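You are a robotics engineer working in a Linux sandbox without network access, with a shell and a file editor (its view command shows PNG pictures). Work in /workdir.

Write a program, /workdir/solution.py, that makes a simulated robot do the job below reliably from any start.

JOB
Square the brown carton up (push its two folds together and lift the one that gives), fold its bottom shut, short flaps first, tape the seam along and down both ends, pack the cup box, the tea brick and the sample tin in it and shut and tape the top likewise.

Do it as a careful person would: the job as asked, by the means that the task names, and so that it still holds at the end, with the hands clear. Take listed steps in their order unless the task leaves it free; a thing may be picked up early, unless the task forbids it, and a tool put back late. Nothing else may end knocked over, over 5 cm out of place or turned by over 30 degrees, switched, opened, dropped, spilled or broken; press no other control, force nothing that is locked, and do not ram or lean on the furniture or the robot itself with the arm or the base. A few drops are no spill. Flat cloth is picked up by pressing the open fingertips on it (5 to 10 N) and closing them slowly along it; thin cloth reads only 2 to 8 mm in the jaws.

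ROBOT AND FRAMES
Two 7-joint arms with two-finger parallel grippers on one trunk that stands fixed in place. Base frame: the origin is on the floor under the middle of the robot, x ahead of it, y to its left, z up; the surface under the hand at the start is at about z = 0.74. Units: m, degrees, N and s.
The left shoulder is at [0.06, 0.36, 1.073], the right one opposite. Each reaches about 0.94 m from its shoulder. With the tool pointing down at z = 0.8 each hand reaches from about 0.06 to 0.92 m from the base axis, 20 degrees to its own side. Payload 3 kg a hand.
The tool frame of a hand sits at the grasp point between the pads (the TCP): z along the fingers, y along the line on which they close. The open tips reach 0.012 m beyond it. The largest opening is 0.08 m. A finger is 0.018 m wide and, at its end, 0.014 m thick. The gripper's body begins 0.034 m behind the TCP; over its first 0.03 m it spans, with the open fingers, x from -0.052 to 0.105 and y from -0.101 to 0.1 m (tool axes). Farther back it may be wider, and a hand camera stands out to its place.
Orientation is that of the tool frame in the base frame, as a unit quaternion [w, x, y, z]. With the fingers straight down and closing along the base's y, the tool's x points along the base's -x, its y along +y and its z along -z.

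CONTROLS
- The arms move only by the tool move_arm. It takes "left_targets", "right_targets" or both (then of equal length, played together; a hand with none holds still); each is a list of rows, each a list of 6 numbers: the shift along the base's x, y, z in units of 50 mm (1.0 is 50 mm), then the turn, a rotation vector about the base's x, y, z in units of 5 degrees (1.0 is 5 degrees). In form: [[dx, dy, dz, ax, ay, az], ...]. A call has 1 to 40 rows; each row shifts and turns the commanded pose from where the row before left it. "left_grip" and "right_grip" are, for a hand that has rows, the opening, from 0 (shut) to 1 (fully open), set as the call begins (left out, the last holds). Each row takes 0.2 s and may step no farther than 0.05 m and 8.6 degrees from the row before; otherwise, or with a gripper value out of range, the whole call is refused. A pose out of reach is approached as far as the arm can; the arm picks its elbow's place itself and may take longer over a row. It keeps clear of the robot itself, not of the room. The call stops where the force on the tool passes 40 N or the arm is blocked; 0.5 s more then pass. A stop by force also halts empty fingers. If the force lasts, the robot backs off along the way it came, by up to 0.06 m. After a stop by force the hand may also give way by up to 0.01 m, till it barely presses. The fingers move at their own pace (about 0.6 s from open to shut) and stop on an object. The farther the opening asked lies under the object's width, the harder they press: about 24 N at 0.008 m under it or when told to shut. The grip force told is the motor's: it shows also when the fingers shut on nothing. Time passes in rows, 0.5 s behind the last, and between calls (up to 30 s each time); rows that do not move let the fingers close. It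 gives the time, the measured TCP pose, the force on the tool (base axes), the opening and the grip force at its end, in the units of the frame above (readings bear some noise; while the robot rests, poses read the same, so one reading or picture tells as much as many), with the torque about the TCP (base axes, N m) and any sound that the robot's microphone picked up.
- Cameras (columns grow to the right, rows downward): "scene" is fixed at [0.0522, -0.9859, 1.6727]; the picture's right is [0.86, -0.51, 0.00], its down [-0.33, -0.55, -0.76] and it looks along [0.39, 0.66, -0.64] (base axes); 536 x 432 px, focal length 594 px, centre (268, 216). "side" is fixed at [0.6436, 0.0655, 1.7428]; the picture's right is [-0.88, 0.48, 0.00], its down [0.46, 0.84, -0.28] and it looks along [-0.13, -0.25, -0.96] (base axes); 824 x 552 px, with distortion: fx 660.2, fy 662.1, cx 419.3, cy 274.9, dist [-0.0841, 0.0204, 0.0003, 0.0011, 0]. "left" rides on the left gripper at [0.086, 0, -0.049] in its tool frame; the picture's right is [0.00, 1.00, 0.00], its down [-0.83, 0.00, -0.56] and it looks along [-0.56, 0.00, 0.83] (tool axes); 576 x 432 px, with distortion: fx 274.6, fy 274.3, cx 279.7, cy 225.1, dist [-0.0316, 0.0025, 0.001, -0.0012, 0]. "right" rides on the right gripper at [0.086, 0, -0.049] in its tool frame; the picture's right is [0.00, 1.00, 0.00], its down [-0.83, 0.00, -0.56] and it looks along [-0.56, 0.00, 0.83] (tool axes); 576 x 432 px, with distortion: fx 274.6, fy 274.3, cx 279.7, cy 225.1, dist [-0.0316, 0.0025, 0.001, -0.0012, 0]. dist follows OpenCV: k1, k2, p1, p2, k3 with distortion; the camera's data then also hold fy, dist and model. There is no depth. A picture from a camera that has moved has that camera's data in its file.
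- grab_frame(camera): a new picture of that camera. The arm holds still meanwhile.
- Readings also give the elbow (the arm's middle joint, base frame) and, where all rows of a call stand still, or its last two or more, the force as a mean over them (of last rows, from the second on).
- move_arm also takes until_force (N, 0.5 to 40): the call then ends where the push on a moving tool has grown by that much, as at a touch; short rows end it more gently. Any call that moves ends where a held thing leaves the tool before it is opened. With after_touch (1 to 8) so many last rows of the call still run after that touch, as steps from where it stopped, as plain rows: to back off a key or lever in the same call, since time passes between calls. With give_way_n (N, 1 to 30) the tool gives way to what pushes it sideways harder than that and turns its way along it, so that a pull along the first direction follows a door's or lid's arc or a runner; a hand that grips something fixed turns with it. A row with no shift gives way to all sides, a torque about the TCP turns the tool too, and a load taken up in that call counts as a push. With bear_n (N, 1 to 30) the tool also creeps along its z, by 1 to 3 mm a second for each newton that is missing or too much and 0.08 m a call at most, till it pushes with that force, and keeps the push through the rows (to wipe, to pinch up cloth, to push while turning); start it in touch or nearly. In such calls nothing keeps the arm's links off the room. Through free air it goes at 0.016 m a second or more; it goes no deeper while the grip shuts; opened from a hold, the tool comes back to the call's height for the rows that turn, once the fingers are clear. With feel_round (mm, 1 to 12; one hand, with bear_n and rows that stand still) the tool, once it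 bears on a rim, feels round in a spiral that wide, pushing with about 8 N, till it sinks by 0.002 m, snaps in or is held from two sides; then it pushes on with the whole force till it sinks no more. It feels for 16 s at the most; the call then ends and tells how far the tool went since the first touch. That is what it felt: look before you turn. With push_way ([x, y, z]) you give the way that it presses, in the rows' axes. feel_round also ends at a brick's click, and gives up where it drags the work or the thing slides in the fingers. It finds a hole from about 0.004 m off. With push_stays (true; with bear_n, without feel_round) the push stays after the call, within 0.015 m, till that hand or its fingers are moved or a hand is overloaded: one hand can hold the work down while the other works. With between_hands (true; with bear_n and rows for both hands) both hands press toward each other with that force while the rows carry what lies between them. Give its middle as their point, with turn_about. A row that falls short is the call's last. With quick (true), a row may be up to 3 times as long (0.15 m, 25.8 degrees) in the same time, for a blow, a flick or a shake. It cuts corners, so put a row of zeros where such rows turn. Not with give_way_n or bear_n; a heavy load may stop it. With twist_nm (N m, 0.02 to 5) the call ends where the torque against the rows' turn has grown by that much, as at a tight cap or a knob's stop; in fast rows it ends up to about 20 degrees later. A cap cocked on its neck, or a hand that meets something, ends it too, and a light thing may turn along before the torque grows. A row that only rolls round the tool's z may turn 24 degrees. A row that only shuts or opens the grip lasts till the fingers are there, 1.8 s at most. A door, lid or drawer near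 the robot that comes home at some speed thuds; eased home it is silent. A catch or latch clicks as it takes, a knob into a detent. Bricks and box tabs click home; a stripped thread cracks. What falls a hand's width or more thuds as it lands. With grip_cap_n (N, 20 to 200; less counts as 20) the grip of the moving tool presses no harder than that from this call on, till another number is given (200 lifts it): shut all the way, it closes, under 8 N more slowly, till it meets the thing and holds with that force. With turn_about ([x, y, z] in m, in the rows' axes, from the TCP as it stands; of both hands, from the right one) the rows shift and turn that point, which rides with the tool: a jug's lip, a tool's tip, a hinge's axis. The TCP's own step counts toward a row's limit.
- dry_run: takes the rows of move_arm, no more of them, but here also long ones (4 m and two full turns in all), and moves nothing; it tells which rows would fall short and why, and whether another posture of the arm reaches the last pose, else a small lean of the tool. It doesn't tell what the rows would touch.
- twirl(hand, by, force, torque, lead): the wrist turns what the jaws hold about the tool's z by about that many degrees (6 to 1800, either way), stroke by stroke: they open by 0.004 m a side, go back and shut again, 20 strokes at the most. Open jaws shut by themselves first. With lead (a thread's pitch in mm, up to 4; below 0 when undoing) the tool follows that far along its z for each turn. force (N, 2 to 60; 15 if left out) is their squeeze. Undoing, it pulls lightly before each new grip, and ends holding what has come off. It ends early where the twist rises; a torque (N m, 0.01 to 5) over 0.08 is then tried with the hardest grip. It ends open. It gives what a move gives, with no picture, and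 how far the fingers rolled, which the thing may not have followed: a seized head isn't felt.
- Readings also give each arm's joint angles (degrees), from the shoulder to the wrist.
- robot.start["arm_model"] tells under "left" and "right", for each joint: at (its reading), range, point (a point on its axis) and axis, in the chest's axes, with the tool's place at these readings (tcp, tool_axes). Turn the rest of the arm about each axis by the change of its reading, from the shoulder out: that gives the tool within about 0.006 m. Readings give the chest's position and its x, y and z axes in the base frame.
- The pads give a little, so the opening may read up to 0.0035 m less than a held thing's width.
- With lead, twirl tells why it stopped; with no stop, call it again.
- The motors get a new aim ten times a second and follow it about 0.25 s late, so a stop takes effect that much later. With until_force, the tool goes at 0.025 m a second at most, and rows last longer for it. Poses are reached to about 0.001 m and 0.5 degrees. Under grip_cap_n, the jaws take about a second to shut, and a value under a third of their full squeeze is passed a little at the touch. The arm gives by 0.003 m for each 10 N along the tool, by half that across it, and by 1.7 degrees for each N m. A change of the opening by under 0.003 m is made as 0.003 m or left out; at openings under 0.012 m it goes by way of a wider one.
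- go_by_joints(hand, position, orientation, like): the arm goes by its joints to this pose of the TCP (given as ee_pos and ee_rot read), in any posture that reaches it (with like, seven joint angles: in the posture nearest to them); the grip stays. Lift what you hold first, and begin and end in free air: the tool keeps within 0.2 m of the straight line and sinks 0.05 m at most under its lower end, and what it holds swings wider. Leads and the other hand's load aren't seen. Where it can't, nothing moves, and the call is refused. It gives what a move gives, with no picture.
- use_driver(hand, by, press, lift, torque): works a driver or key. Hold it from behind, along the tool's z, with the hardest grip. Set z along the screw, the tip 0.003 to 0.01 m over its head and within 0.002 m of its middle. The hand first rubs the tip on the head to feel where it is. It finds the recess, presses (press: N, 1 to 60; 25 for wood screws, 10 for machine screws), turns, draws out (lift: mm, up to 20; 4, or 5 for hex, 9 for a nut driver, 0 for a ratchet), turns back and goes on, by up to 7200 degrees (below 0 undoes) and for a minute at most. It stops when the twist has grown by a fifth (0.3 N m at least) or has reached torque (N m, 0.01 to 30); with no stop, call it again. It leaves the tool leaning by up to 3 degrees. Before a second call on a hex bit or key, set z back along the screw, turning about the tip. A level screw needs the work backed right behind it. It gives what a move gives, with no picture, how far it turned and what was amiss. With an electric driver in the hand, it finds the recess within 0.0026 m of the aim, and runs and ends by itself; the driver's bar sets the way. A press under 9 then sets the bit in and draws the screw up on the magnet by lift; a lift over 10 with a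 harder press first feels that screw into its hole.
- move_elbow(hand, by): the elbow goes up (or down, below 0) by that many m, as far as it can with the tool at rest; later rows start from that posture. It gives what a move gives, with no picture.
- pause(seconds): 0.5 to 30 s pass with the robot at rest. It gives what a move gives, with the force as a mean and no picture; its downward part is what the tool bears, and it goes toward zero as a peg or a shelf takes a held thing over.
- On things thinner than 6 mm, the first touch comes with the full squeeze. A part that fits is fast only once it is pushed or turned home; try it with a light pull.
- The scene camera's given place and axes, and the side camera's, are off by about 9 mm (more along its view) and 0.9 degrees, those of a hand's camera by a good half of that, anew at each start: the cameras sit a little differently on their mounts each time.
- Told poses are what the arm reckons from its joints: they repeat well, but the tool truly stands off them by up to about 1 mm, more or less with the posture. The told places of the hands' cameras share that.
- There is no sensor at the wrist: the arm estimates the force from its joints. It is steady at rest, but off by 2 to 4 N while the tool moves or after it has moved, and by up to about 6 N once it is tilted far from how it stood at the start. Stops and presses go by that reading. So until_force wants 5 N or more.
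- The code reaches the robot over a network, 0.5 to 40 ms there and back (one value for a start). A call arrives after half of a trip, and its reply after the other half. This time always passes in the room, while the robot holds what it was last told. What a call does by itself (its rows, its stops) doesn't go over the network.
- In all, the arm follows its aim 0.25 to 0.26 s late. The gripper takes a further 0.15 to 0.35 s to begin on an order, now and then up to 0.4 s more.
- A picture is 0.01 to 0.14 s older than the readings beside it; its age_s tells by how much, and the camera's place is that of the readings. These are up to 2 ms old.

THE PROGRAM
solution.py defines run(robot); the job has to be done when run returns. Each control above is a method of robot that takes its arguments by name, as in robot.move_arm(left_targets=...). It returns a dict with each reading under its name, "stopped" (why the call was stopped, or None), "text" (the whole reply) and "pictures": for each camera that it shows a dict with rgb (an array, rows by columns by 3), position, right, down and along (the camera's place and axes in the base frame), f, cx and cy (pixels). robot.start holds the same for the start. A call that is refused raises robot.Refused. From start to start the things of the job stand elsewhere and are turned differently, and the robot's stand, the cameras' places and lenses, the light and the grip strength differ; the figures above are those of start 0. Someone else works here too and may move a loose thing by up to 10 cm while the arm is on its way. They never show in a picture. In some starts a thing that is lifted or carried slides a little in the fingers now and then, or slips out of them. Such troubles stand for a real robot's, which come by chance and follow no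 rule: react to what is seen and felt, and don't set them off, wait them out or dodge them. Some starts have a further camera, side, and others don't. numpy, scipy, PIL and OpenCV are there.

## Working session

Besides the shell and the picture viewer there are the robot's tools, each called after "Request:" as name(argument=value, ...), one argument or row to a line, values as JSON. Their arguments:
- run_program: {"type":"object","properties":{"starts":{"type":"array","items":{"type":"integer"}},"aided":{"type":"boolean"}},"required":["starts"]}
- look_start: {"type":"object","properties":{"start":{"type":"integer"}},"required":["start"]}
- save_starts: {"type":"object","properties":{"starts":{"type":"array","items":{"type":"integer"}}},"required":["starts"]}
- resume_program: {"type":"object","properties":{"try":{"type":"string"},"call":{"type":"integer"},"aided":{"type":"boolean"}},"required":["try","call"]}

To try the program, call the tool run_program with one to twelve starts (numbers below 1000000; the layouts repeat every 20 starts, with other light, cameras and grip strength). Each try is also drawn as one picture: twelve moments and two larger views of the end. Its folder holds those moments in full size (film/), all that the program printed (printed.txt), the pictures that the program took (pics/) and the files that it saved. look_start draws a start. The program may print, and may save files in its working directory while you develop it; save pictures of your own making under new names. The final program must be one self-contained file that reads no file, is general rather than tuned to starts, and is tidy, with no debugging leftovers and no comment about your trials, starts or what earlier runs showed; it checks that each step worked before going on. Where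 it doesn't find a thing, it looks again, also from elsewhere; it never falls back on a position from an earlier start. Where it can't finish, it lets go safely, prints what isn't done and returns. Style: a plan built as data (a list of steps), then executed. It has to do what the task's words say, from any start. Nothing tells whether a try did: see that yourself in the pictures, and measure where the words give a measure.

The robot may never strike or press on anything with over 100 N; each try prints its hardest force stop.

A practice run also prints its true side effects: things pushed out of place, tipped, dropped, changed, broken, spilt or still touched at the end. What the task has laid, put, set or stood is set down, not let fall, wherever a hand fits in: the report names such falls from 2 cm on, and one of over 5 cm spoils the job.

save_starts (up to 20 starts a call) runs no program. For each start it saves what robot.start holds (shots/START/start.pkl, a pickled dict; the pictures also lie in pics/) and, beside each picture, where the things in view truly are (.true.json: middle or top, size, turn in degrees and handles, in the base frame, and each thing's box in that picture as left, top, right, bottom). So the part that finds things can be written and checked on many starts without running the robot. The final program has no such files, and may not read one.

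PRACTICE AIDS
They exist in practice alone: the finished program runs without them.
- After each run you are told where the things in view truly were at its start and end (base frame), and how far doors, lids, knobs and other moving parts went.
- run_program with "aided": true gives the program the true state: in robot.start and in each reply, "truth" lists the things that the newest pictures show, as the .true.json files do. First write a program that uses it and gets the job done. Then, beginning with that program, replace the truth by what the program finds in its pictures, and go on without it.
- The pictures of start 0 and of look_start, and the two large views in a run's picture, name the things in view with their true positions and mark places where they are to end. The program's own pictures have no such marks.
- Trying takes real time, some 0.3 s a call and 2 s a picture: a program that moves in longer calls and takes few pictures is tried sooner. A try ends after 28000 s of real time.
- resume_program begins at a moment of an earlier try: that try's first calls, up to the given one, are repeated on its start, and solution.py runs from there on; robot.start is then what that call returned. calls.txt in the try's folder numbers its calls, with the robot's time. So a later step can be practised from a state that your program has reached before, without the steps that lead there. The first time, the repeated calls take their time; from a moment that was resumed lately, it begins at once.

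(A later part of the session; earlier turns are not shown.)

View /tmp/a.png

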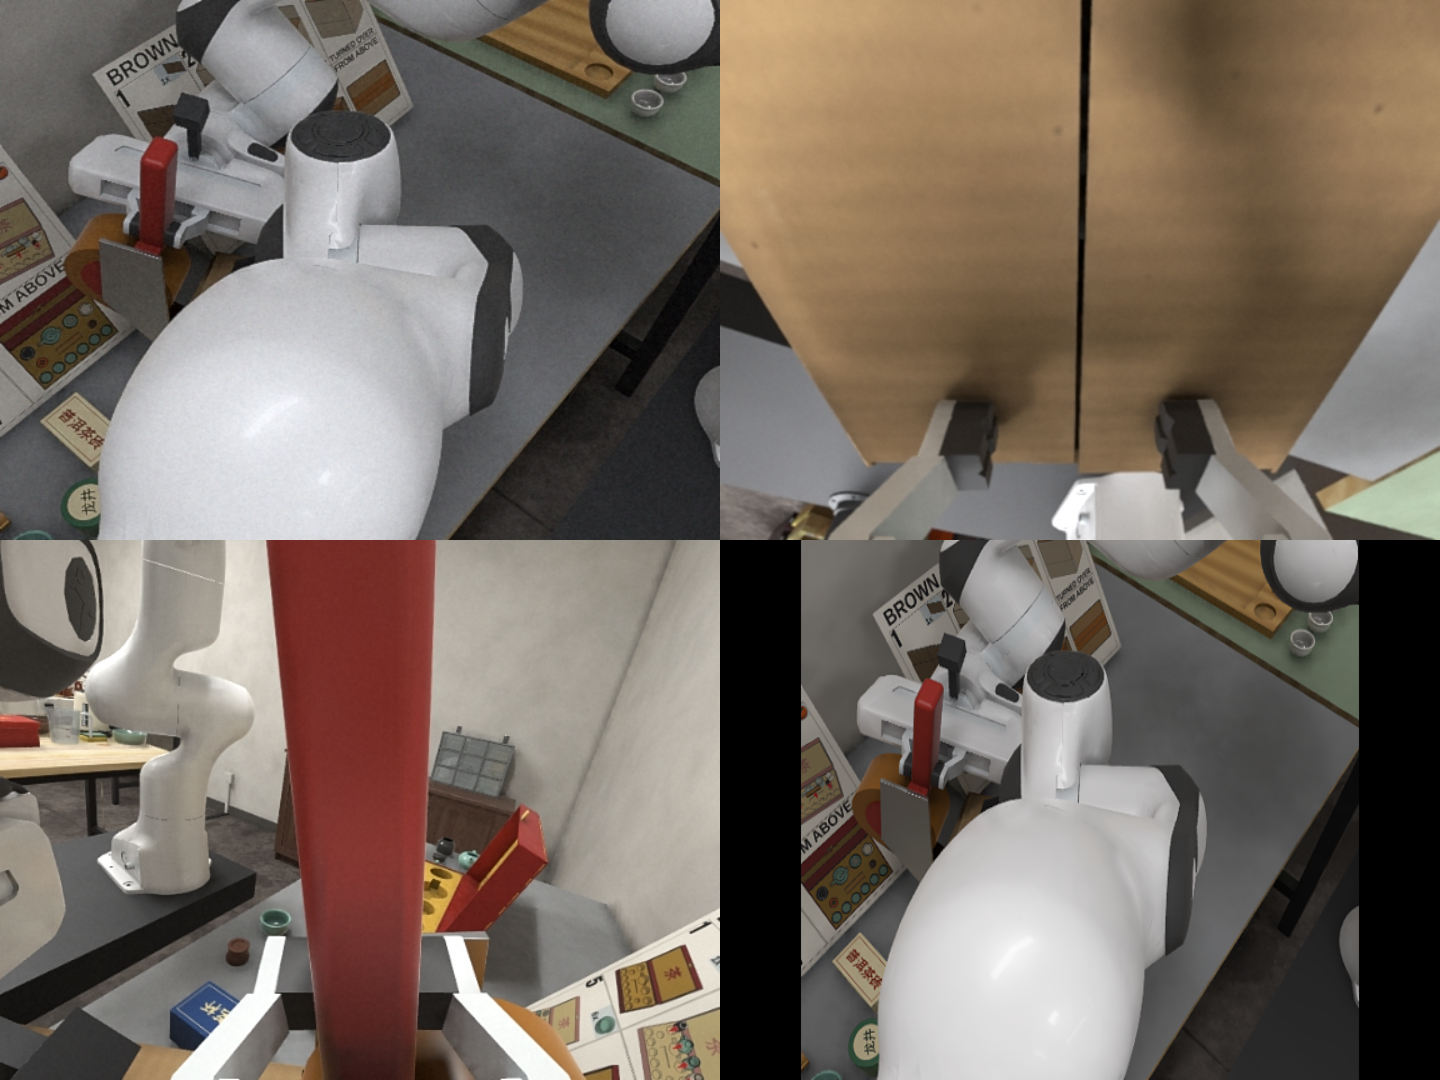

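```bash
cd /workdir && wc -l src/*.py && cat src/a_geom.py src/b_arms.py
```

```text
   75 src/a_geom.py
  151 src/b_arms.py
  172 src/c_view.py
  283 src/d_find.py
  143 src/e_layout.py
  786 src/f_steps.py
  107 src/g_main.py
 1717 total
"""Erects, packs and tapes a carton with two arms.

The job is a list of steps (PLAN, at the end of the file). Each step looks at what it is about to
touch, acts, and looks again to see that it worked. Lengths are in m, angles in degrees, forces in N.
"""
import itertools
from contextlib import suppress
from dataclasses import dataclass, field, replace
from functools import partial

import cv2
import numpy as np
from scipy import ndimage, optimize
from scipy.spatial.transform import Rotation

# ------------------------------------------------------------------------------------ geometry

X, Y, Z = np.eye(3)
HANDS = ('left', 'right')
SIDE = {'left': 1, 'right': -1}
TABLE = 0.74


def vec(*values):
    return np.array(values, float)


def sin(degrees):
    return np.sin(np.radians(degrees))


def cos(degrees):
    return np.cos(np.radians(degrees))


def unit(v):
    return np.asarray(v, float) / np.linalg.norm(v)


def heading(yaw):
    return vec(cos(yaw), sin(yaw), 0)


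def yaw_of(v):
    return float(np.degrees(np.arctan2(v[1], v[0])))


def wrap(angle, period=360):
    return (angle + period / 2) % period - period / 2


def turn(axis, degrees):
    return Rotation.from_rotvec(unit(axis) * np.radians(degrees)).as_matrix()


def at_height(p, z):
    return vec(p[0], p[1], z)


def tool(fingers, camera):
    """Orientation of a hand whose fingers point along `fingers`, with its camera toward `camera`."""
    z = unit(fingers)
    x = unit(camera - z * (camera @ z))
    return np.column_stack([x, np.cross(z, x), z])


def leaning(outward, lean):
    """Orientation of a hand that leans from the vertical toward `outward`, camera on that side."""
    return tool(-(outward * sin(lean) + Z * cos(lean)), outward)


class Failed(Exception):
    """A step could not be done."""


# ---------------------------------------------------------------------------------------- arms


class Slipped(Failed):
    """What a hand held has left it."""

    def __init__(self, name):
        super().__init__(f'the {name} slipped out of the fingers')
        self.name = name


def shoulder(hand):
    return vec(0.06, 0.36 * SIDE[hand], 1.073)


def bearing(hand, place):
    return yaw_of(place - shoulder(hand))


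def wrist_roll(hand, place, rot):
    """About what the last joint reads with a downward hand in this pose. Its range is 164 to either side of -45."""
    return wrap(SIDE[hand] * (yaw_of(-rot[:, 0]) - bearing(hand, place)) + 45) - 45


class Arms:
    """Moves the hands through poses (place, rotation matrix) and keeps the latest readings."""

    def __init__(self, robot):
        self.robot = robot
        self.reply = robot.start
        self.aim = {hand: self.pose(hand) for hand in HANDS}
        self.load = None            # (hand, name, width) of the thing that is being carried

    def pose(self, hand):
        w, *xyz = self.reply[hand + '_ee_rot']
        return vec(*self.reply[hand + '_ee_pos']), Rotation.from_quat([*xyz, w]).as_matrix()

    def force(self, hand):
        return vec(*self.reply[hand + '_wrist_force'])

    def opening(self, hand):
        return self.reply[hand + '_grip_width']

    def unwound(self, paths):
        """The paths, with a stop put first where a downward hand has to turn the way round that its wrist allows."""
        stops, widest = {}, 0
        for hand, path in paths.items():
            places, rots = zip(self.aim[hand], path[0])
            rolls = [SIDE[hand] * wrist_roll(hand, place, rot) + bearing(hand, place) for place, rot in zip(places, rots)]
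            stops[hand] = np.mean(places, axis=0), leaning(-heading(np.mean(rolls)), 0)
            widest = max(widest, np.ptp(rolls) * all(rot[2, 2] < -0.5 for rot in rots))
        return {hand: [stops[hand], *path] for hand, path in paths.items()} if widest > 150 else paths

    def rows(self, paths, step, swing):
        """The rows for move_arm that lead each hand through its poses, in step with the other."""
        rows = {hand: [] for hand in paths}
        for poses in zip(*paths.values()):
            legs = {}
            for hand, (place, rot) in zip(paths, poses):
                last_place, last_rot = self.aim[hand]
                legs[hand] = place - last_place, Rotation.from_matrix(rot @ last_rot.T).as_rotvec(degrees=True)
                self.aim[hand] = place, rot
            count = max(max(np.linalg.norm(shift) / step, np.linalg.norm(spin) / swing) for shift, spin in legs.values())
            count = max(1, int(np.ceil(count - 1e-6)))
            for hand, (shift, spin) in legs.items():
                rows[hand] += [(np.r_[shift / 0.05, spin / 5] / count).tolist()] * count
        return rows

    def move(self, paths, grip=None, step=0.04, swing=7.5, slack=0.008, **options):
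        """Moves along `paths` ({hand: poses}). Tells whether the move ended at a touch that was asked for."""
        rows = self.rows(self.unwound(paths), step, swing)
        if grip is not None:
            options.update({hand + '_grip': float(np.clip(grip / 0.08, 0, 1)) for hand in paths})
        for first in range(0, max(map(len, rows.values())), 40):
            targets = {hand + '_targets': part[first:first + 40] for hand, part in rows.items()}
            self.reply = self.robot.move_arm(**targets, **options)
            if self.reply['stopped']:
                break
        stopped = self.reply['stopped'] or ''
        astray = []
        for hand in paths:
            (place, rot), (aim_place, aim_rot) = self.pose(hand), self.aim[hand]
            off = np.linalg.norm(place - aim_place) + 0.1 * Rotation.from_matrix(rot @ aim_rot.T).magnitude()
            if stopped or 'bear_n' in options:
                self.aim[hand] = place, rot
            elif off > slack + np.linalg.norm(self.force(hand)) / 1500 and np.abs(rows[hand]).max() > 1e-6:
                self.aim[hand] = place, rot
                astray.append(hand)
        if self.load and ('left the' in stopped or self.opening(self.load[0]) < self.load[2] / 2):
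            (_, name, _), self.load = self.load, None
            raise Slipped(name)
        if astray or (stopped and 'until_force' not in options):
            raise Failed(stopped or f'the {astray[0]} hand fell short of its aim')
        return bool(stopped)

    def persist(self, paths, **options):
        """Moves to one pose for each hand, and goes on when the card's jolt against a hand has stopped it."""
        for _ in range(2):
            with suppress(Failed):
                return self.move(paths, **options)
        return self.move(paths, **options)

    def feel_to(self, hand, place, rot, trouble):
        """Lowers the hand slowly to a pose that should be free, and gives up at a touch."""
        if self.go(hand, place, rot, step=0.005, until_force=12):
            raise Failed(trouble)

    def both(self, pose_of, waypoints, **options):
        """Moves both hands; pose_of(side, *waypoint) is a hand's pose, with side 1 left and -1 right."""
        return self.move({hand: [pose_of(SIDE[hand], *point) for point in waypoints] for hand in HANDS}, **options)

    def go(self, hand, place, rot=None, **options):
        return self.move({hand: [(place, self.aim[hand][1] if rot is None else rot)]}, **options)

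    def shift(self, hand, offset, **options):
        return self.go(hand, self.aim[hand][0] + offset, **options)

    def grip(self, hand, opening, force=200):
        self.move({hand: [self.aim[hand]] * 3}, grip=opening, grip_cap_n=force)

    def grasp(self, hand, name, width):
        self.grip(hand, 0)
        self.wait(0.5)
        if abs(self.opening(hand) - width) > 0.002 + width / 10:
            raise Failed(f'the {name} is not in the fingers')
        self.load = hand, name, width

    def let_go(self, gap=0.012):
        (hand, _, width), self.load = self.load, None
        self.grip(hand, width + gap)

    def wait(self, seconds):
        self.reply = self.robot.pause(seconds=seconds)

    def relax(self, hand):
        """Brings the elbow back upright, if it has wandered, with the hand staying where it is."""
        joints = self.reply[hand + '_joint angles']
        if np.linalg.norm(self.pose(hand)[0] - self.aim[hand][0]) > 0.0025:
            self.aim[hand] = self.pose(hand)
        if abs(joints[2]) < 15 and abs(joints[4]) < 45:
            return
        place, rot = self.aim[hand]
        x, y, z, w = Rotation.from_matrix(rot).as_quat().tolist()
        upright = [-SIDE[hand] * bearing(hand, place), 5, 0, 105, 0, 65, wrist_roll(hand, place, rot)]
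        try:
            self.reply = self.robot.go_by_joints(hand=hand, position=place.tolist(), orientation=[w, x, y, z], like=upright)
        except self.robot.Refused:
            return
        self.aim[hand] = self.pose(hand)
```

```bash
cd /workdir && cat src/e_layout.py src/g_main.py
```

```text
# ------------------------------------------------------------------------- sharing out the table

# Rectangles (xs, ys) around a spot, which the carton and the hands sweep low over the table.
WORK_ZONE = [((-0.13, 0.18), (-0.27, 0.235)), ((-0.035, 0.035), (0, 0.285))]
TAPING_ZONE = [((-0.1, 0.19), (-0.16, 0.13))]
HAND_ZONE = [((-0.045, 0.045), (-0.11, 0.11))]
CAMERA_ZONE = [((-0.062, 0.115), (-0.035, 0.035))]
FLAT_FROM_WORK = vec(0, -0.047, 0)  # squaring up brings the carton's middle back by this

# The outermost low points of an open hand, in its own frame.
HAND_POINTS = np.vstack([block((-0.009, 0.009), (-0.05, -0.036, 0.036, 0.05), (0.012,)),
                         block((-0.025, 0.025), (-0.101, -0.07, 0.07, 0.101), (-0.036,)),
                         block((0.105,), (-0.02, 0.02), (-0.034,)), block((-0.052,), (-0.02, 0.02), (-0.047,))])


def cover(polygons):
    return paint(GRID.shape[:2], polygons, GRID[0, 0]) > 0


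def ground_plans(things):
    return cover([part for thing in things for part in thing.parts(whole=True)])


def look_up(chart, points):
    return ndimage.map_coordinates(chart, np.moveaxis((points[..., :2] - GRID[0, 0]) / CELL, -1, 0),
                                   order=1, mode='nearest')


def rectangles(zone, place=np.zeros(3), yaw=0):
    return [block(xs, ys, (0,)) @ turn(Z, yaw).T + place for xs, ys in zone]


def overlap(chart, polygons):
    """For each cell, the area in which the polygons, put there, would overlap the chart's cells."""
    reach = int(np.abs(np.vstack(polygons)[:, :2]).max() / CELL) + 2
    kernel = paint((2 * reach + 1,) * 2, polygons, -reach * CELL).astype(np.float32)
    return np.round(cv2.filter2D(chart.astype(np.float32), -1, kernel, borderType=cv2.BORDER_REPLICATE)) * CELL ** 2


def cheapest(cost):
    return vec(*GRID[np.unravel_index(cost.argmin(), cost.shape)], TABLE)


class Table:
    """What stands on the table and stays there."""

    def __init__(self, bare):
        bare = ~ndimage.binary_propagation(ndimage.binary_erosion(~bare, np.ones((5, 5))), mask=~bare)     # without shadows' edges
        self.edge = float(np.median(GRID[bare.argmax(axis=0), 0, 0][bare.any(axis=0)]))
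        self.taken = ~bare & (GRID[..., 0] > self.edge + 0.015)
        wide = ndimage.grey_closing(ndimage.grey_opening(self.taken.astype(np.uint8), 21), 21)
        depth = CELL * ndimage.distance_transform_edt(wide)
        self.heights = np.where(self.taken, np.maximum(2 * depth, 0.055), 0)      # what is wide may be tall

    def clash(self, place, rot, others):
        """How deep an open hand in this pose would reach into anything."""
        heights = self.heights
        for part in [part for thing in others for part in thing.parts(whole=True)]:
            heights = np.maximum(heights, cover([part]) * (part[:, 2].max() - TABLE))
        points = HAND_POINTS @ rot.T + place
        return max(0, (look_up(ndimage.maximum_filter(heights, 3), points) - (points[:, 2] - TABLE)).max())

    def drag_way(self, flat, goal, others):
        """Poses (x, y, yaw) that lead the flat carton to its goal with the most room on the way."""
        taken = self.taken | ground_plans(others)
        room = CELL * (ndimage.distance_transform_edt(~taken) - ndimage.distance_transform_edt(taken))
        rim = np.array([complex(x, y) for x in np.linspace(-0.17, 0.17, 18) for y in np.linspace(-0.125, 0.125, 13)
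                        if abs(x) > 0.169 or abs(y) > 0.124])
        start = vec(flat.x, flat.y, flat.yaw)
        whole = vec(goal.x - flat.x, goal.y - flat.y, wrap(goal.yaw - flat.yaw))
        ways = []
        for share, dx, dy, turns in itertools.product((0, 0.5, 1), (0, -0.03, -0.06, -0.09), (0, -0.04, 0.04),
                                                      ((0, 1), (0.5, 0.5), (0, 0), (1, 1))):
            stops = [start, *(start + whole * (share, share, done) + (dx, dy, 0) for done in turns), start + whole]
            steps = [int(np.abs((b - a) / (0.012, 0.012, 4)).max()) + 1 for a, b in zip(stops, stops[1:])]
            way = np.vstack([start] + [np.linspace(a, b, n + 1)[1:] for a, b, n in zip(stops, stops[1:], steps)])
            points = (way[:, :1] + 1j * way[:, 1:2]) + rim * np.exp(1j * np.radians(way[:, 2:]))
            tight = np.maximum(0.015 - look_up(room, np.dstack([points.real, points.imag])).min(axis=1), 0)
            overhang = max(0, max(self.edge + 0.08, 0.37) - way[:, 0].min())
            ways.append((len(way) + 100 * tight.sum() + 3000 * (tight.max() + overhang), way))
        return min(ways, key=lambda entry: entry[0])[1]


@dataclass
class Layout:
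    work: np.ndarray                # where the carton is folded, rolled and packed
    taping: np.ndarray
    flat: Thing                     # the flat carton, lying ready
    needed: np.ndarray              # the cells that the goods have to keep off


def parking_place(table, needed, thing, others):
    """The thing, moved to the nearest place off the needed cells where fingers fit round it; or None."""
    def fingers(other):
        return [((-0.016, 0.016), (-other.size[1] / 2 - 0.028, other.size[1] / 2 + 0.028))]

    body = [((-thing.size[0] / 2 - 0.008, thing.size[0] / 2 + 0.008), (-thing.size[1] / 2 - 0.006, thing.size[1] / 2 + 0.006))]
    solid = table.taken | ground_plans(others)
    reserved = cover([part for other in others if other.size and not other.joints and not (needed & ground_plans([other])).any()
                      for part in rectangles(fingers(other), other.place, other.yaw)])
    barred = solid | needed | reserved | (GRID[..., 0] < table.edge + 0.01)
    crowded = ndimage.gaussian_filter(solid.astype(np.float32), 0.03 / CELL)
    options = []
    for yaw in (0, 90):
        fits = (overlap(barred, rectangles(body, yaw=yaw)) + overlap(solid, rectangles(fingers(thing), yaw=yaw)) == 0)
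        fits &= (np.abs(GRID[..., 0] - 0.55) < 0.2) & (np.abs(GRID[..., 1] - 0.22) < 0.2)
        cramped = 0.1 * crowded + 100 * overlap(table.heights > 0.06, rectangles(HAND_ZONE, yaw=yaw))
        cost = np.where(fits, np.linalg.norm(GRID - thing.place[:2], axis=2) + cramped, np.inf)
        options.append((cost.min() + abs(wrap(yaw - thing.yaw, 180)) / 3000, thing.moved(cheapest(cost), yaw)))
    cost, parked = min(options, key=lambda option: option[0])
    return parked if cost < np.inf else None


def in_the_way(things, needed):
    """Names of the goods that lie on needed cells, the largest first."""
    return [name for name in GOODS if (needed & ground_plans([things[name]])).any()]


def lay_out(table, things):
    """Chooses the spots for the work: within easy reach, clear of what stays, with few goods to move."""
    x, y = GRID[..., 0], GRID[..., 1]
    fixed = table.taken | ground_plans([things['tape gun']])
    cost = 3000 * overlap(fixed, rectangles(WORK_ZONE)) + 30 * np.abs(x - 0.5) + 8 * np.abs(y + 0.05)
    cost += sum(0.3 * (overlap(ground_plans([things[name]]), rectangles(WORK_ZONE)) > 0) for name in GOODS)
    cost[(x < max(0.42, table.edge + 0.12)) | (x > 0.54) | (y < -0.2) | (y > 0.06)] = np.inf
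    while cost.min() < np.inf:
        work = cheapest(cost)
        cost[near(work, 0.015)] = np.inf
        taping_cost = 3000 * overlap(table.taken, rectangles(TAPING_ZONE)) + 30 * np.abs(x - 0.49) + 15 * np.abs(y + 0.03)
        taping_cost[(x < max(0.425, table.edge + 0.1)) | (np.abs(y - work[1] - 0.03) > 0.075)] = np.inf
        taping = cheapest(taping_cost)
        flat = things['carton'].moved(work + FLAT_FROM_WORK, -90)
        way = table.drag_way(things['carton'], flat, [things['tape gun']])
        swept = ndimage.binary_dilation(ground_plans([flat.moved(pose, pose[2]) for pose in way]), iterations=3)
        needed = swept | cover(rectangles(WORK_ZONE, work) + rectangles(TAPING_ZONE, taping))
        trial = dict(things)
        for name in in_the_way(things, needed):
            trial[name] = parking_place(table, needed, trial.pop(name), [t for t in trial.values() if t])
        if all(trial.values()):
            return Layout(work, taping, flat, needed)
    raise Failed('the table has no room for the work')


# ------------------------------------------------------------------------------------- the plan


@dataclass
class Step:
    text: str
    action: callable
    check: callable = None          # looks whether it worked; without one, the action has looked itself
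    tries: int = 3


def looks(yaw, *size, **flaps):
    return partial(carton_is, shape=box(*size, **flaps), yaw=yaw)


def packing(name, colour, way):
    return Step(f'pack the {name}', partial(pack, name=name, way=way),
                partial(is_packed, name=name, colour=colour), tries=8)


def taping(face, height):
    return Step(f'tape the {face}', partial(tape, height=height), partial(is_taped, height=height), tries=7)


PLAN = [
    Step('survey the table', survey),
    Step('make room for the carton', park_goods, room_is_made, tries=6),
    Step('lay the flat carton ready', lay_ready),
    Step('square the carton up', square_up, is_square, tries=5),
    Step('stand it bottom up',
         partial(roll, way=1, half=OUTER[0] / 2, heights=(0.0735, 0.1255), grasp=(-0.015, 0.04), lean=45, yaw=-90),
         looks(-90, *OUTER, HIGH, short=0, long=0)),
    Step('fold the short bottom flaps', fold_short_bottom, looks(-90, *OUTER, HIGH, long=0)),
    Step('turn its seam away from the robot', swing_round, looks(0, *OUTER, HIGH, long=0)),
    Step('fold the long bottom flaps', partial(fold_long, hinge=HIGH, start=0), looks(0, *OUTER, HIGH, long=52)),
    Step('set it for taping the bottom', partial(twist, spot='taping', yaw=TAPING_YAW, height=HIGH),
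         looks(TAPING_YAW, *OUTER, HIGH, long=52)),
    taping('bottom', HIGH),
    Step('have the tape gun out of the way', tidy_gun, tries=5),
    Step('set it straight', partial(twist, spot='work', yaw=0, height=HIGH), looks(0, *OUTER, HIGH + 0.002)),
    Step('roll it onto its end', partial(roll, way=-1, half=OUTER[1] / 2, heights=(0.092, 0.104), grasp=(-0.005, 0.048)),
         looks(0, HIGH + 0.002, OUTER[1], OUTER[0])),
    Step('roll it upright', partial(roll, way=-1, half=OUTER[1] / 2, heights=(0.104, 0.092), grasp=(-0.012, 0.035)),
         looks(0, *OUTER, LOW, short=0, long=0)),
    Step('open its top wide', splay, looks(0, *OUTER, LOW, short=0, long=-56)),
    packing('cup box', 'blue', [(0.019, 0.875, 180, 0), (0.034, 0.872, 180, 0), (0.034, 0.816, 180, 0)]),
    packing('tea brick', 'lit cream', [(0, 0.875, 140, 0), (0, 0.872, 90, 0), (0, 0.822, 90, 0)]),
    packing('sample tin', 'green', [(-0.046, 0.878, 0, 15), (-0.063, 0.875, 0, 24), (-0.063, 0.853, 0, 24),
                                    (-0.068, 0.84, 0, 15), (-0.068, 0.823, 0, 15)]),
    Step('have the box at its place', recentre),
    Step('fold the short top flaps', fold_short_top, goods_are_covered),
    Step('fold the long top flaps', partial(fold_long, hinge=LOW, start=-60), looks(0, *OUTER, LOW, long=48)),
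    Step('set it for taping the top', partial(twist, spot='taping', yaw=TAPING_YAW, height=LOW),
         looks(TAPING_YAW, *OUTER, LOW, long=48)),
    taping('top', LOW),
    Step('have the tape gun at its place', tidy_gun),
]


def withdraw(job):
    """Lifts the hands clear, puts back what one of them holds, and opens them."""
    arms = job.arms
    if arms.load and arms.load[1] == 'carton':
        arms.load = None
    for hand in HANDS:
        with suppress(Failed):
            if not arms.load:
                arms.grip(hand, min(arms.opening(hand) + 0.012, 0.08))
            arms.go(hand, at_height(arms.aim[hand][0], np.clip(arms.aim[hand][0][2] + 0.12, 1.0, 1.2)), step=0.025)
    name = arms.load and arms.load[1]
    with suppress(Failed):
        if name == 'tape gun':
            put_gun_back(job)
        elif name:
            set_down(job, name, job.things[name])


def carry_out(job, step):
    """Tries the step till it is seen to have worked. Tells whether it has."""
    troubles = Failed, ValueError, job.arms.robot.Refused       # a ValueError comes from a picture that shows too little
    for _ in range(step.tries):
        try:
            step.action(job)
            if step.check is None:
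                return True
        except troubles as trouble:
            print(f'{step.text}: {trouble}')
            if isinstance(trouble, Slipped):
                job.things[trouble.name].quality = 0
            withdraw(job)
        try:
            if step.check is not None and step.check(job):
                return True
        except troubles as trouble:
            print(f'{step.text}: {trouble}')
            break
    return False


def run(robot):
    job = Job(Arms(robot))
    for index, step in enumerate(PLAN):
        if not carry_out(job, step):
            withdraw(job)
            print('Not done:', '; '.join(left.text for left in PLAN[index:]))
            return
    print('All steps are done.')
```

```bash
cd /workdir && sed -n 1,330p src/f_steps.py
```

```text
# ------------------------------------------------------------------------------------- looking

OUTER = (LENGTH + CARD, WIDTH + CARD)
HIGH, LOW = 0.182, 0.113            # the long flaps' hinges: standing on the top flaps, and on the bottom

# Views of the table for the left hand, mirrored for the right: eye, target, the picture's down.
SURVEY = [((0.33, 0.42, 1.25), (0.52, 0.38, TABLE), (1, 0, 0)),
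          ((0.32, 0.24, 1.20), (0.55, 0.15, TABLE), (1, 0, 0)),
          ((0.50, 0.48, 1.20), (0.55, 0.22, TABLE), (0, -1, 0)),
          ((0.64, 0.36, 1.22), (0.52, 0.25, TABLE), (-1, -1, 0))]
SURVEY_SHIFTS = [(0, 0, 0), (0.05, -0.05, -0.05), (-0.02, 0.1, 0.02)]


@dataclass
class Job:
    """The arms, and all that has been found out so far."""
    arms: Arms
    optics: dict = field(default_factory=dict)      # hand: mounting error, the table's grey
    things: dict = field(default_factory=dict)      # name: the thing as last seen or moved
    table: Table = None
    layout: Layout = None
    gun_rest: Thing = None
    tours: int = 0

    @property
    def carton(self):
        return self.things['carton']

    def others(self, name):
        return [thing for key, thing in self.things.items() if key != name]

    def picture(self, hand):
        return View(self.arms.robot.grab_frame(camera=hand)['pictures'][hand], self.arms.opening(hand))

    def look(self, hand):
        return self.picture(hand).develop(*self.optics[hand])


def tour(job):
    """Pictures of the table from all of the viewpoints, for each hand. Each tour is shifted against the last."""
    shift = vec(*SURVEY_SHIFTS[job.tours % len(SURVEY_SHIFTS)])
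    job.tours += 1

    def pose(side, eye, target, down):
        return aim_camera(*(v * (1, side, 1) for v in (eye + shift, target + shift * (1, 1, 0), vec(*down))))

    views = {hand: [] for hand in HANDS}
    for viewpoint in SURVEY:
        job.arms.both(pose, [viewpoint], grip=0.08, slack=0.05)
        for hand in HANDS:
            views[hand].append(job.picture(hand))
    return views


def survey(job):
    """Calibrates the hand cameras, finds the five things and maps the table."""
    views = tour(job)
    for hand in HANDS:
        job.optics[hand] = mounting_error(views[hand]), table_grey(views[hand])
    views = [view.develop(*job.optics[hand]) for hand in HANDS for view in views[hand]]
    wanted = {'carton': [flat_carton()], 'tape gun': [gun()], **{n: [good(n, size)] for n, size in GOODS.items()}}
    for name, variants in wanted.items():
        found = locate(views, variants, near(vec(0.5, -0.1), 0.75))
        if found is None or found.quality < 0.55:
            raise Failed(f'the {name} was not found')
        job.things[name] = found
    job.things['carton'] = printed_end_first(views, job.carton)
    job.gun_rest = replace(job.things['tape gun'])
    job.table = Table(bare_table(views, list(job.things.values())))
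    job.layout = lay_out(job.table, job.things)


def stand_by(job, nudge=0.0):
    """Puts the open hands high to the left and right of the carton, their cameras on it."""
    middle = vec(np.clip(job.carton.x, 0.4, 0.6), np.clip(job.carton.y, -0.2, 0.12), 0.83)

    def pose(side):
        return aim_camera(middle + vec(0.03 + nudge, side * 0.28, 0.39), middle, -Y * side)

    job.arms.both(pose, [()], grip=0.08, slack=0.05)
    for hand in HANDS:
        job.arms.relax(hand)


def see_carton(job, *variants):
    """Finds the carton, in one of these shapes, around the place where it is expected."""
    for nudge in (0, -0.12, 0.06):
        stand_by(job, nudge)
        views = [job.look(hand) for hand in HANDS]
        found = locate(views, variants, near(job.carton.place, 0.16), job.carton)
        if found is not None and found.quality > 0.55:
            job.things['carton'] = found
            return views
    raise Failed('the carton is not as it should be')


def expect_carton(job, place, yaw):
    job.things['carton'] = job.carton.moved(place, yaw)


def carton_is(job, shape, yaw):
    """Looks whether the carton has taken this shape and turn, or still has the shape last seen."""
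    def kind(thing):
        return thing.size, len(thing.joints)

    see_carton(job, shape, job.carton)
    return (kind(job.carton) == kind(shape) and abs(wrap(job.carton.yaw - yaw, shape.period)) < 12
            and np.abs(np.subtract(job.carton.joints, shape.joints)).max() < 22)


# ------------------------------------------------------------------------------------- the goods


def see_thing(job, name, hand, find, hover):
    """Brings the hand over the thing till it is seen to lie where the hand waits for it.

    find(job) looks for it when it is lost; hover(thing) gives the hand's pose a little above the grip."""
    arms = job.arms
    for _ in range(6):
        if job.things[name].quality == 0:
            find(job)
        last = job.things[name]
        place, rot = hover(last)
        if np.linalg.norm(arms.aim[hand][0] - place) > 0.04:
            arms.go(hand, at_height(place, max(place[2] + 0.06, min(arms.aim[hand][0][2], 1.0))), rot)
        arms.go(hand, place, rot, grip=0.08)
        found = locate([job.look(hand)], [last], near(last.place, 0.12), last)
        if found is None or found.quality < 0.5:
            arms.go(hand, at_height(place, 1.05))
            last.quality = 0
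            continue
        job.things[name] = found
        if np.linalg.norm(found.place - last.place) < 0.012:
            return found
    raise Failed(f'the {name} could not be made out')


def search(job, name, variants):
    """Looks over the whole table for a thing that is not where it was expected."""
    views = [view.develop(*job.optics[hand]) for hand, taken in tour(job).items() for view in taken]
    for view in views:
        pixels = np.dstack(np.indices(view.clear.shape)[::-1])
        view.clear[look_up(job.table.heights, view.on_plane(pixels, TABLE + 0.01)) > 0.03] = 0
        for part in [part for thing in job.others(name) for part in thing.parts(whole=True)]:
            view.hide(part)
    reach, least = (0.47, 0.45) if name in GOODS else (0.2, 0.35)
    found = locate(views, variants, ~job.table.taken & (GRID[..., 1] < reach))
    if found is None or found.quality < least:
        raise Failed(f'the {name} was not found')
    job.things[name] = found


def ways_to_lie(name):
    sizes = {(max(a, b), min(a, b), c) for a, b, c in itertools.permutations(GOODS[name])}
    return [good(name, size) for size in sorted(sizes, key=lambda size: size != GOODS[name])]


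def hemmed_in(job, place, rot):
    """Whether a hand that comes down to this pose would meet the open box."""
    hand = cover(rectangles(HAND_ZONE + CAMERA_ZONE, place, yaw_of(rot[:, 0])))
    return bool(job.carton.size) and (hand & ground_plans([job.carton])).any()


def grip_on_good(job, name, thing, depth, lean=0):
    """The left hand's pose that reaches `depth` below the thing's top and has the most room."""
    place = thing.place + Z * max(thing.size[2] + 0.012 - depth, 0.018)
    upright_tin = name == 'sample tin' and thing.size[0] == thing.size[1]
    yaws = range(-15, 250, 15) if upright_tin else [wrap(thing.yaw + half - 115) + 115 for half in (0, 180)]

    def cost(yaw):
        rot = leaning(heading(yaw), lean)
        clash = job.table.clash(place, rot, job.others(name)) + 0.005 * hemmed_in(job, place, rot)
        return 300 * clash + max(abs(yaw - 115) - 135, 0) + abs(yaw - 90) / 90

    return place, leaning(heading(min(yaws, key=cost)), lean)


def crowding(job, name, cells):
    """How many of these cells that thing cannot lie on."""
    return (cells & (job.table.taken | ground_plans(job.others(name)) | (GRID[..., 0] < job.table.edge))).sum()


def make_way(job, name, lean):
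    """Has the open box at the spot nearest to its own from which it leaves the hand room to take that thing."""
    def in_reach(state):
        return not hemmed_in(state, *grip_on_good(state, name, job.things[name], 0, lean))

    for shift in sorted(block((0, -0.04, 0.04), np.arange(-4, 3) * 0.04, (0,)), key=np.linalg.norm):
        moved = job.carton.moved(job.layout.work + shift, 0)
        blocked = shift.any() and crowding(job, 'carton', cover(moved.parts()[:1]))
        if not blocked and in_reach(replace(job, things={**job.things, 'carton': moved})):
            have_open_box_at(job, moved.place)
            if in_reach(job):
                return
    raise Failed(f'the hand cannot get at the {name}')


def take_good(job, name, depth, lean=0):
    """Grips one of the goods `depth` below its top and lifts it."""
    arms = job.arms

    def hover(thing):
        place, rot = grip_on_good(job, name, thing, depth, lean)
        if hemmed_in(job, place, rot):
            raise Failed(f'the {name} lies too close to the box')
        return at_height(place, TABLE + max(thing.size[2], 0.044) + 0.045), rot

    thing = see_thing(job, name, 'left', partial(search, name=name, variants=ways_to_lie(name)), hover)
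    arms.go('left', *hover(thing), grip=thing.size[1] + 0.018)
    arms.feel_to('left', *grip_on_good(job, name, thing, depth, lean), f'the {name} is not where it was seen')
    arms.grasp('left', name, thing.size[1])
    arms.shift('left', Z * 0.06, step=0.015)


def set_down(job, name, thing):
    """Sets the held one of the goods on the table, to lie like `thing`."""
    arms = job.arms
    place, rot = grip_on_good(job, name, thing, 0.028)
    arms.go('left', at_height(place, max(place[2] + 0.06, arms.aim['left'][0][2])), rot, step=0.025)
    arms.go('left', place + Z * 0.022, step=0.02)
    arms.go('left', place - Z * 0.003, step=0.003, until_force=6)
    arms.let_go()
    arms.go('left', at_height(place, 0.9))
    job.things[name] = thing


def park_goods(job):
    """Sets aside those of the goods that lie where the carton or the hands have to go."""
    for name in in_the_way(job.things, job.layout.needed):
        parked = parking_place(job.table, job.layout.needed, job.things[name], job.others(name))
        if parked is None:
            raise Failed(f'there is no room for the {name}')
        take_good(job, name, 0.028)
        set_down(job, name, parked)


def room_is_made(job):
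    return not in_the_way(job.things, job.layout.needed)


def pack(job, name, way):
    """Lowers a thing into the box as far as the hand goes, and lets go.

    `way` lists the hand's stops: how far along from the box's middle, how high, its turn against the box, its lean."""
    make_way(job, name, lean=way[-1][3])
    arms, carton = job.arms, job.carton

    def pose(along, z, camera, lean):
        return at_height(carton.place + heading(carton.yaw) * along, z), leaning(heading(carton.yaw + camera), lean)

    entry, *inside = [pose(*stop) for stop in way]
    take_good(job, name, 0.012, lean=way[-1][3])
    arms.go('left', at_height(arms.aim['left'][0], 0.965), step=0.025)
    arms.go('left', at_height(entry[0], 0.965), entry[1], step=0.025)
    arms.go('left', *entry, step=0.02)
    arms.move({'left': inside}, step=0.008, swing=4)
    if arms.pose('left')[0][2] > way[-1][1] + 0.013:
        raise Failed('the hand does not get deep enough into the box')
    arms.let_go()
    del job.things[name]
    arms.move({'left': [*inside[-2::-1], entry, (at_height(entry[0], 1.0), entry[1])]}, step=0.02)


def area_shown(job, views, colour, xs, height):
    """The area in which the views show that colour on a level strip across the box."""
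    strip = np.dstack(np.meshgrid(np.arange(*xs, 0.002), np.arange(-0.065, 0.065, 0.002), height))
    strip = strip @ turn(Z, job.carton.yaw).T + job.carton.place
    shown = np.max([np.multiply(*view.sample(view.colour(colour), strip)) for view in views], axis=0)
    return shown.sum() * 0.002 ** 2


def is_packed(job, name, colour):
    """Looks into the box for the thing's colour. Let go in there, it may lie hidden, if it is not on the table."""
    if area_shown(job, see_carton(job, job.carton), colour, (-0.095, 0.095), 0.05) > GOODS[name][0] ** 2 / 6:
        job.things.pop(name, None)
    elif name not in job.things:
        with suppress(Failed):
            search(job, name, ways_to_lie(name))
    return name not in job.things


def goods_are_covered(job):
    """Looks whether the short top flaps hide the goods that lie at the two ends of the box."""
    views = see_carton(job, box(*OUTER, LOW, long=-56))
    return all(area_shown(job, views, colour, xs, LOW) < 0.00015
               for colour in ('blue', 'green') for xs in ((-0.095, -0.045), (0.045, 0.095)))


# ------------------------------------------------------------------------------------ the carton


def lies_ready(job):
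    goal = job.layout.flat
    return np.linalg.norm(job.carton.place - goal.place) < 0.015 and abs(wrap(job.carton.yaw - goal.yaw)) < 5


def lay_ready(job):
    """Drags the flat carton under the fingertips to where it is squared, its folds to the left and right."""
    arms = job.arms
    for _ in range(9):
        job.things['carton'] = printed_end_first(see_carton(job, flat_carton()), job.carton)
        if lies_ready(job):
            return
        flat, goal = job.carton, job.layout.flat
        way = job.table.drag_way(flat, goal, job.others('carton'))
        way = [pose for pose in way if abs(pose[2] - flat.yaw) < 55]
        flip = min((0, 180), key=lambda flip: abs(wrap((flat.yaw + way[-1][2]) / 2 + flip + 125)))

        def pose(x, y, yaw, z):
            return vec(x, y, z) + heading(yaw) * 0.03, leaning(heading(yaw + flip), 0)

        arms.go('right', *pose(*way[0], 0.9))
        arms.go('right', *pose(*way[0], TABLE + 0.033))
        if not arms.go('right', *pose(*way[0], TABLE + 0.012), step=0.002, until_force=6):
            raise Failed('the carton was not felt')
        pressed = arms.aim['right'][0][2] - 0.003
        arms.move({'right': [pose(*point, pressed) for point in way]}, step=0.012, swing=3)
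        arms.shift('right', Z * 0.08)
        expect_carton(job, way[-1][:2], way[-1][2])
    raise Failed('the carton does not follow the hand')


# The fold that gives: angle of the side wall, slack for both hands, the pusher's lean, a drop of its grip.
RISING = [(8, 0, 0, 0), (15, 0.005, 0, 0), (25, 0.004, 0, 0.008), (35, 0.002, 10, 0),
          (45, 0.001, 25, 0), (55, 0, 35, 0), (62, 0, 40, 0), (68, 0, 40, 0)]


def square_up(job):
    """Pushes the two folds together, lifts the one that gives, and bends it past square so that it stays."""
    if not job.carton.joints and not lies_ready(job):
```

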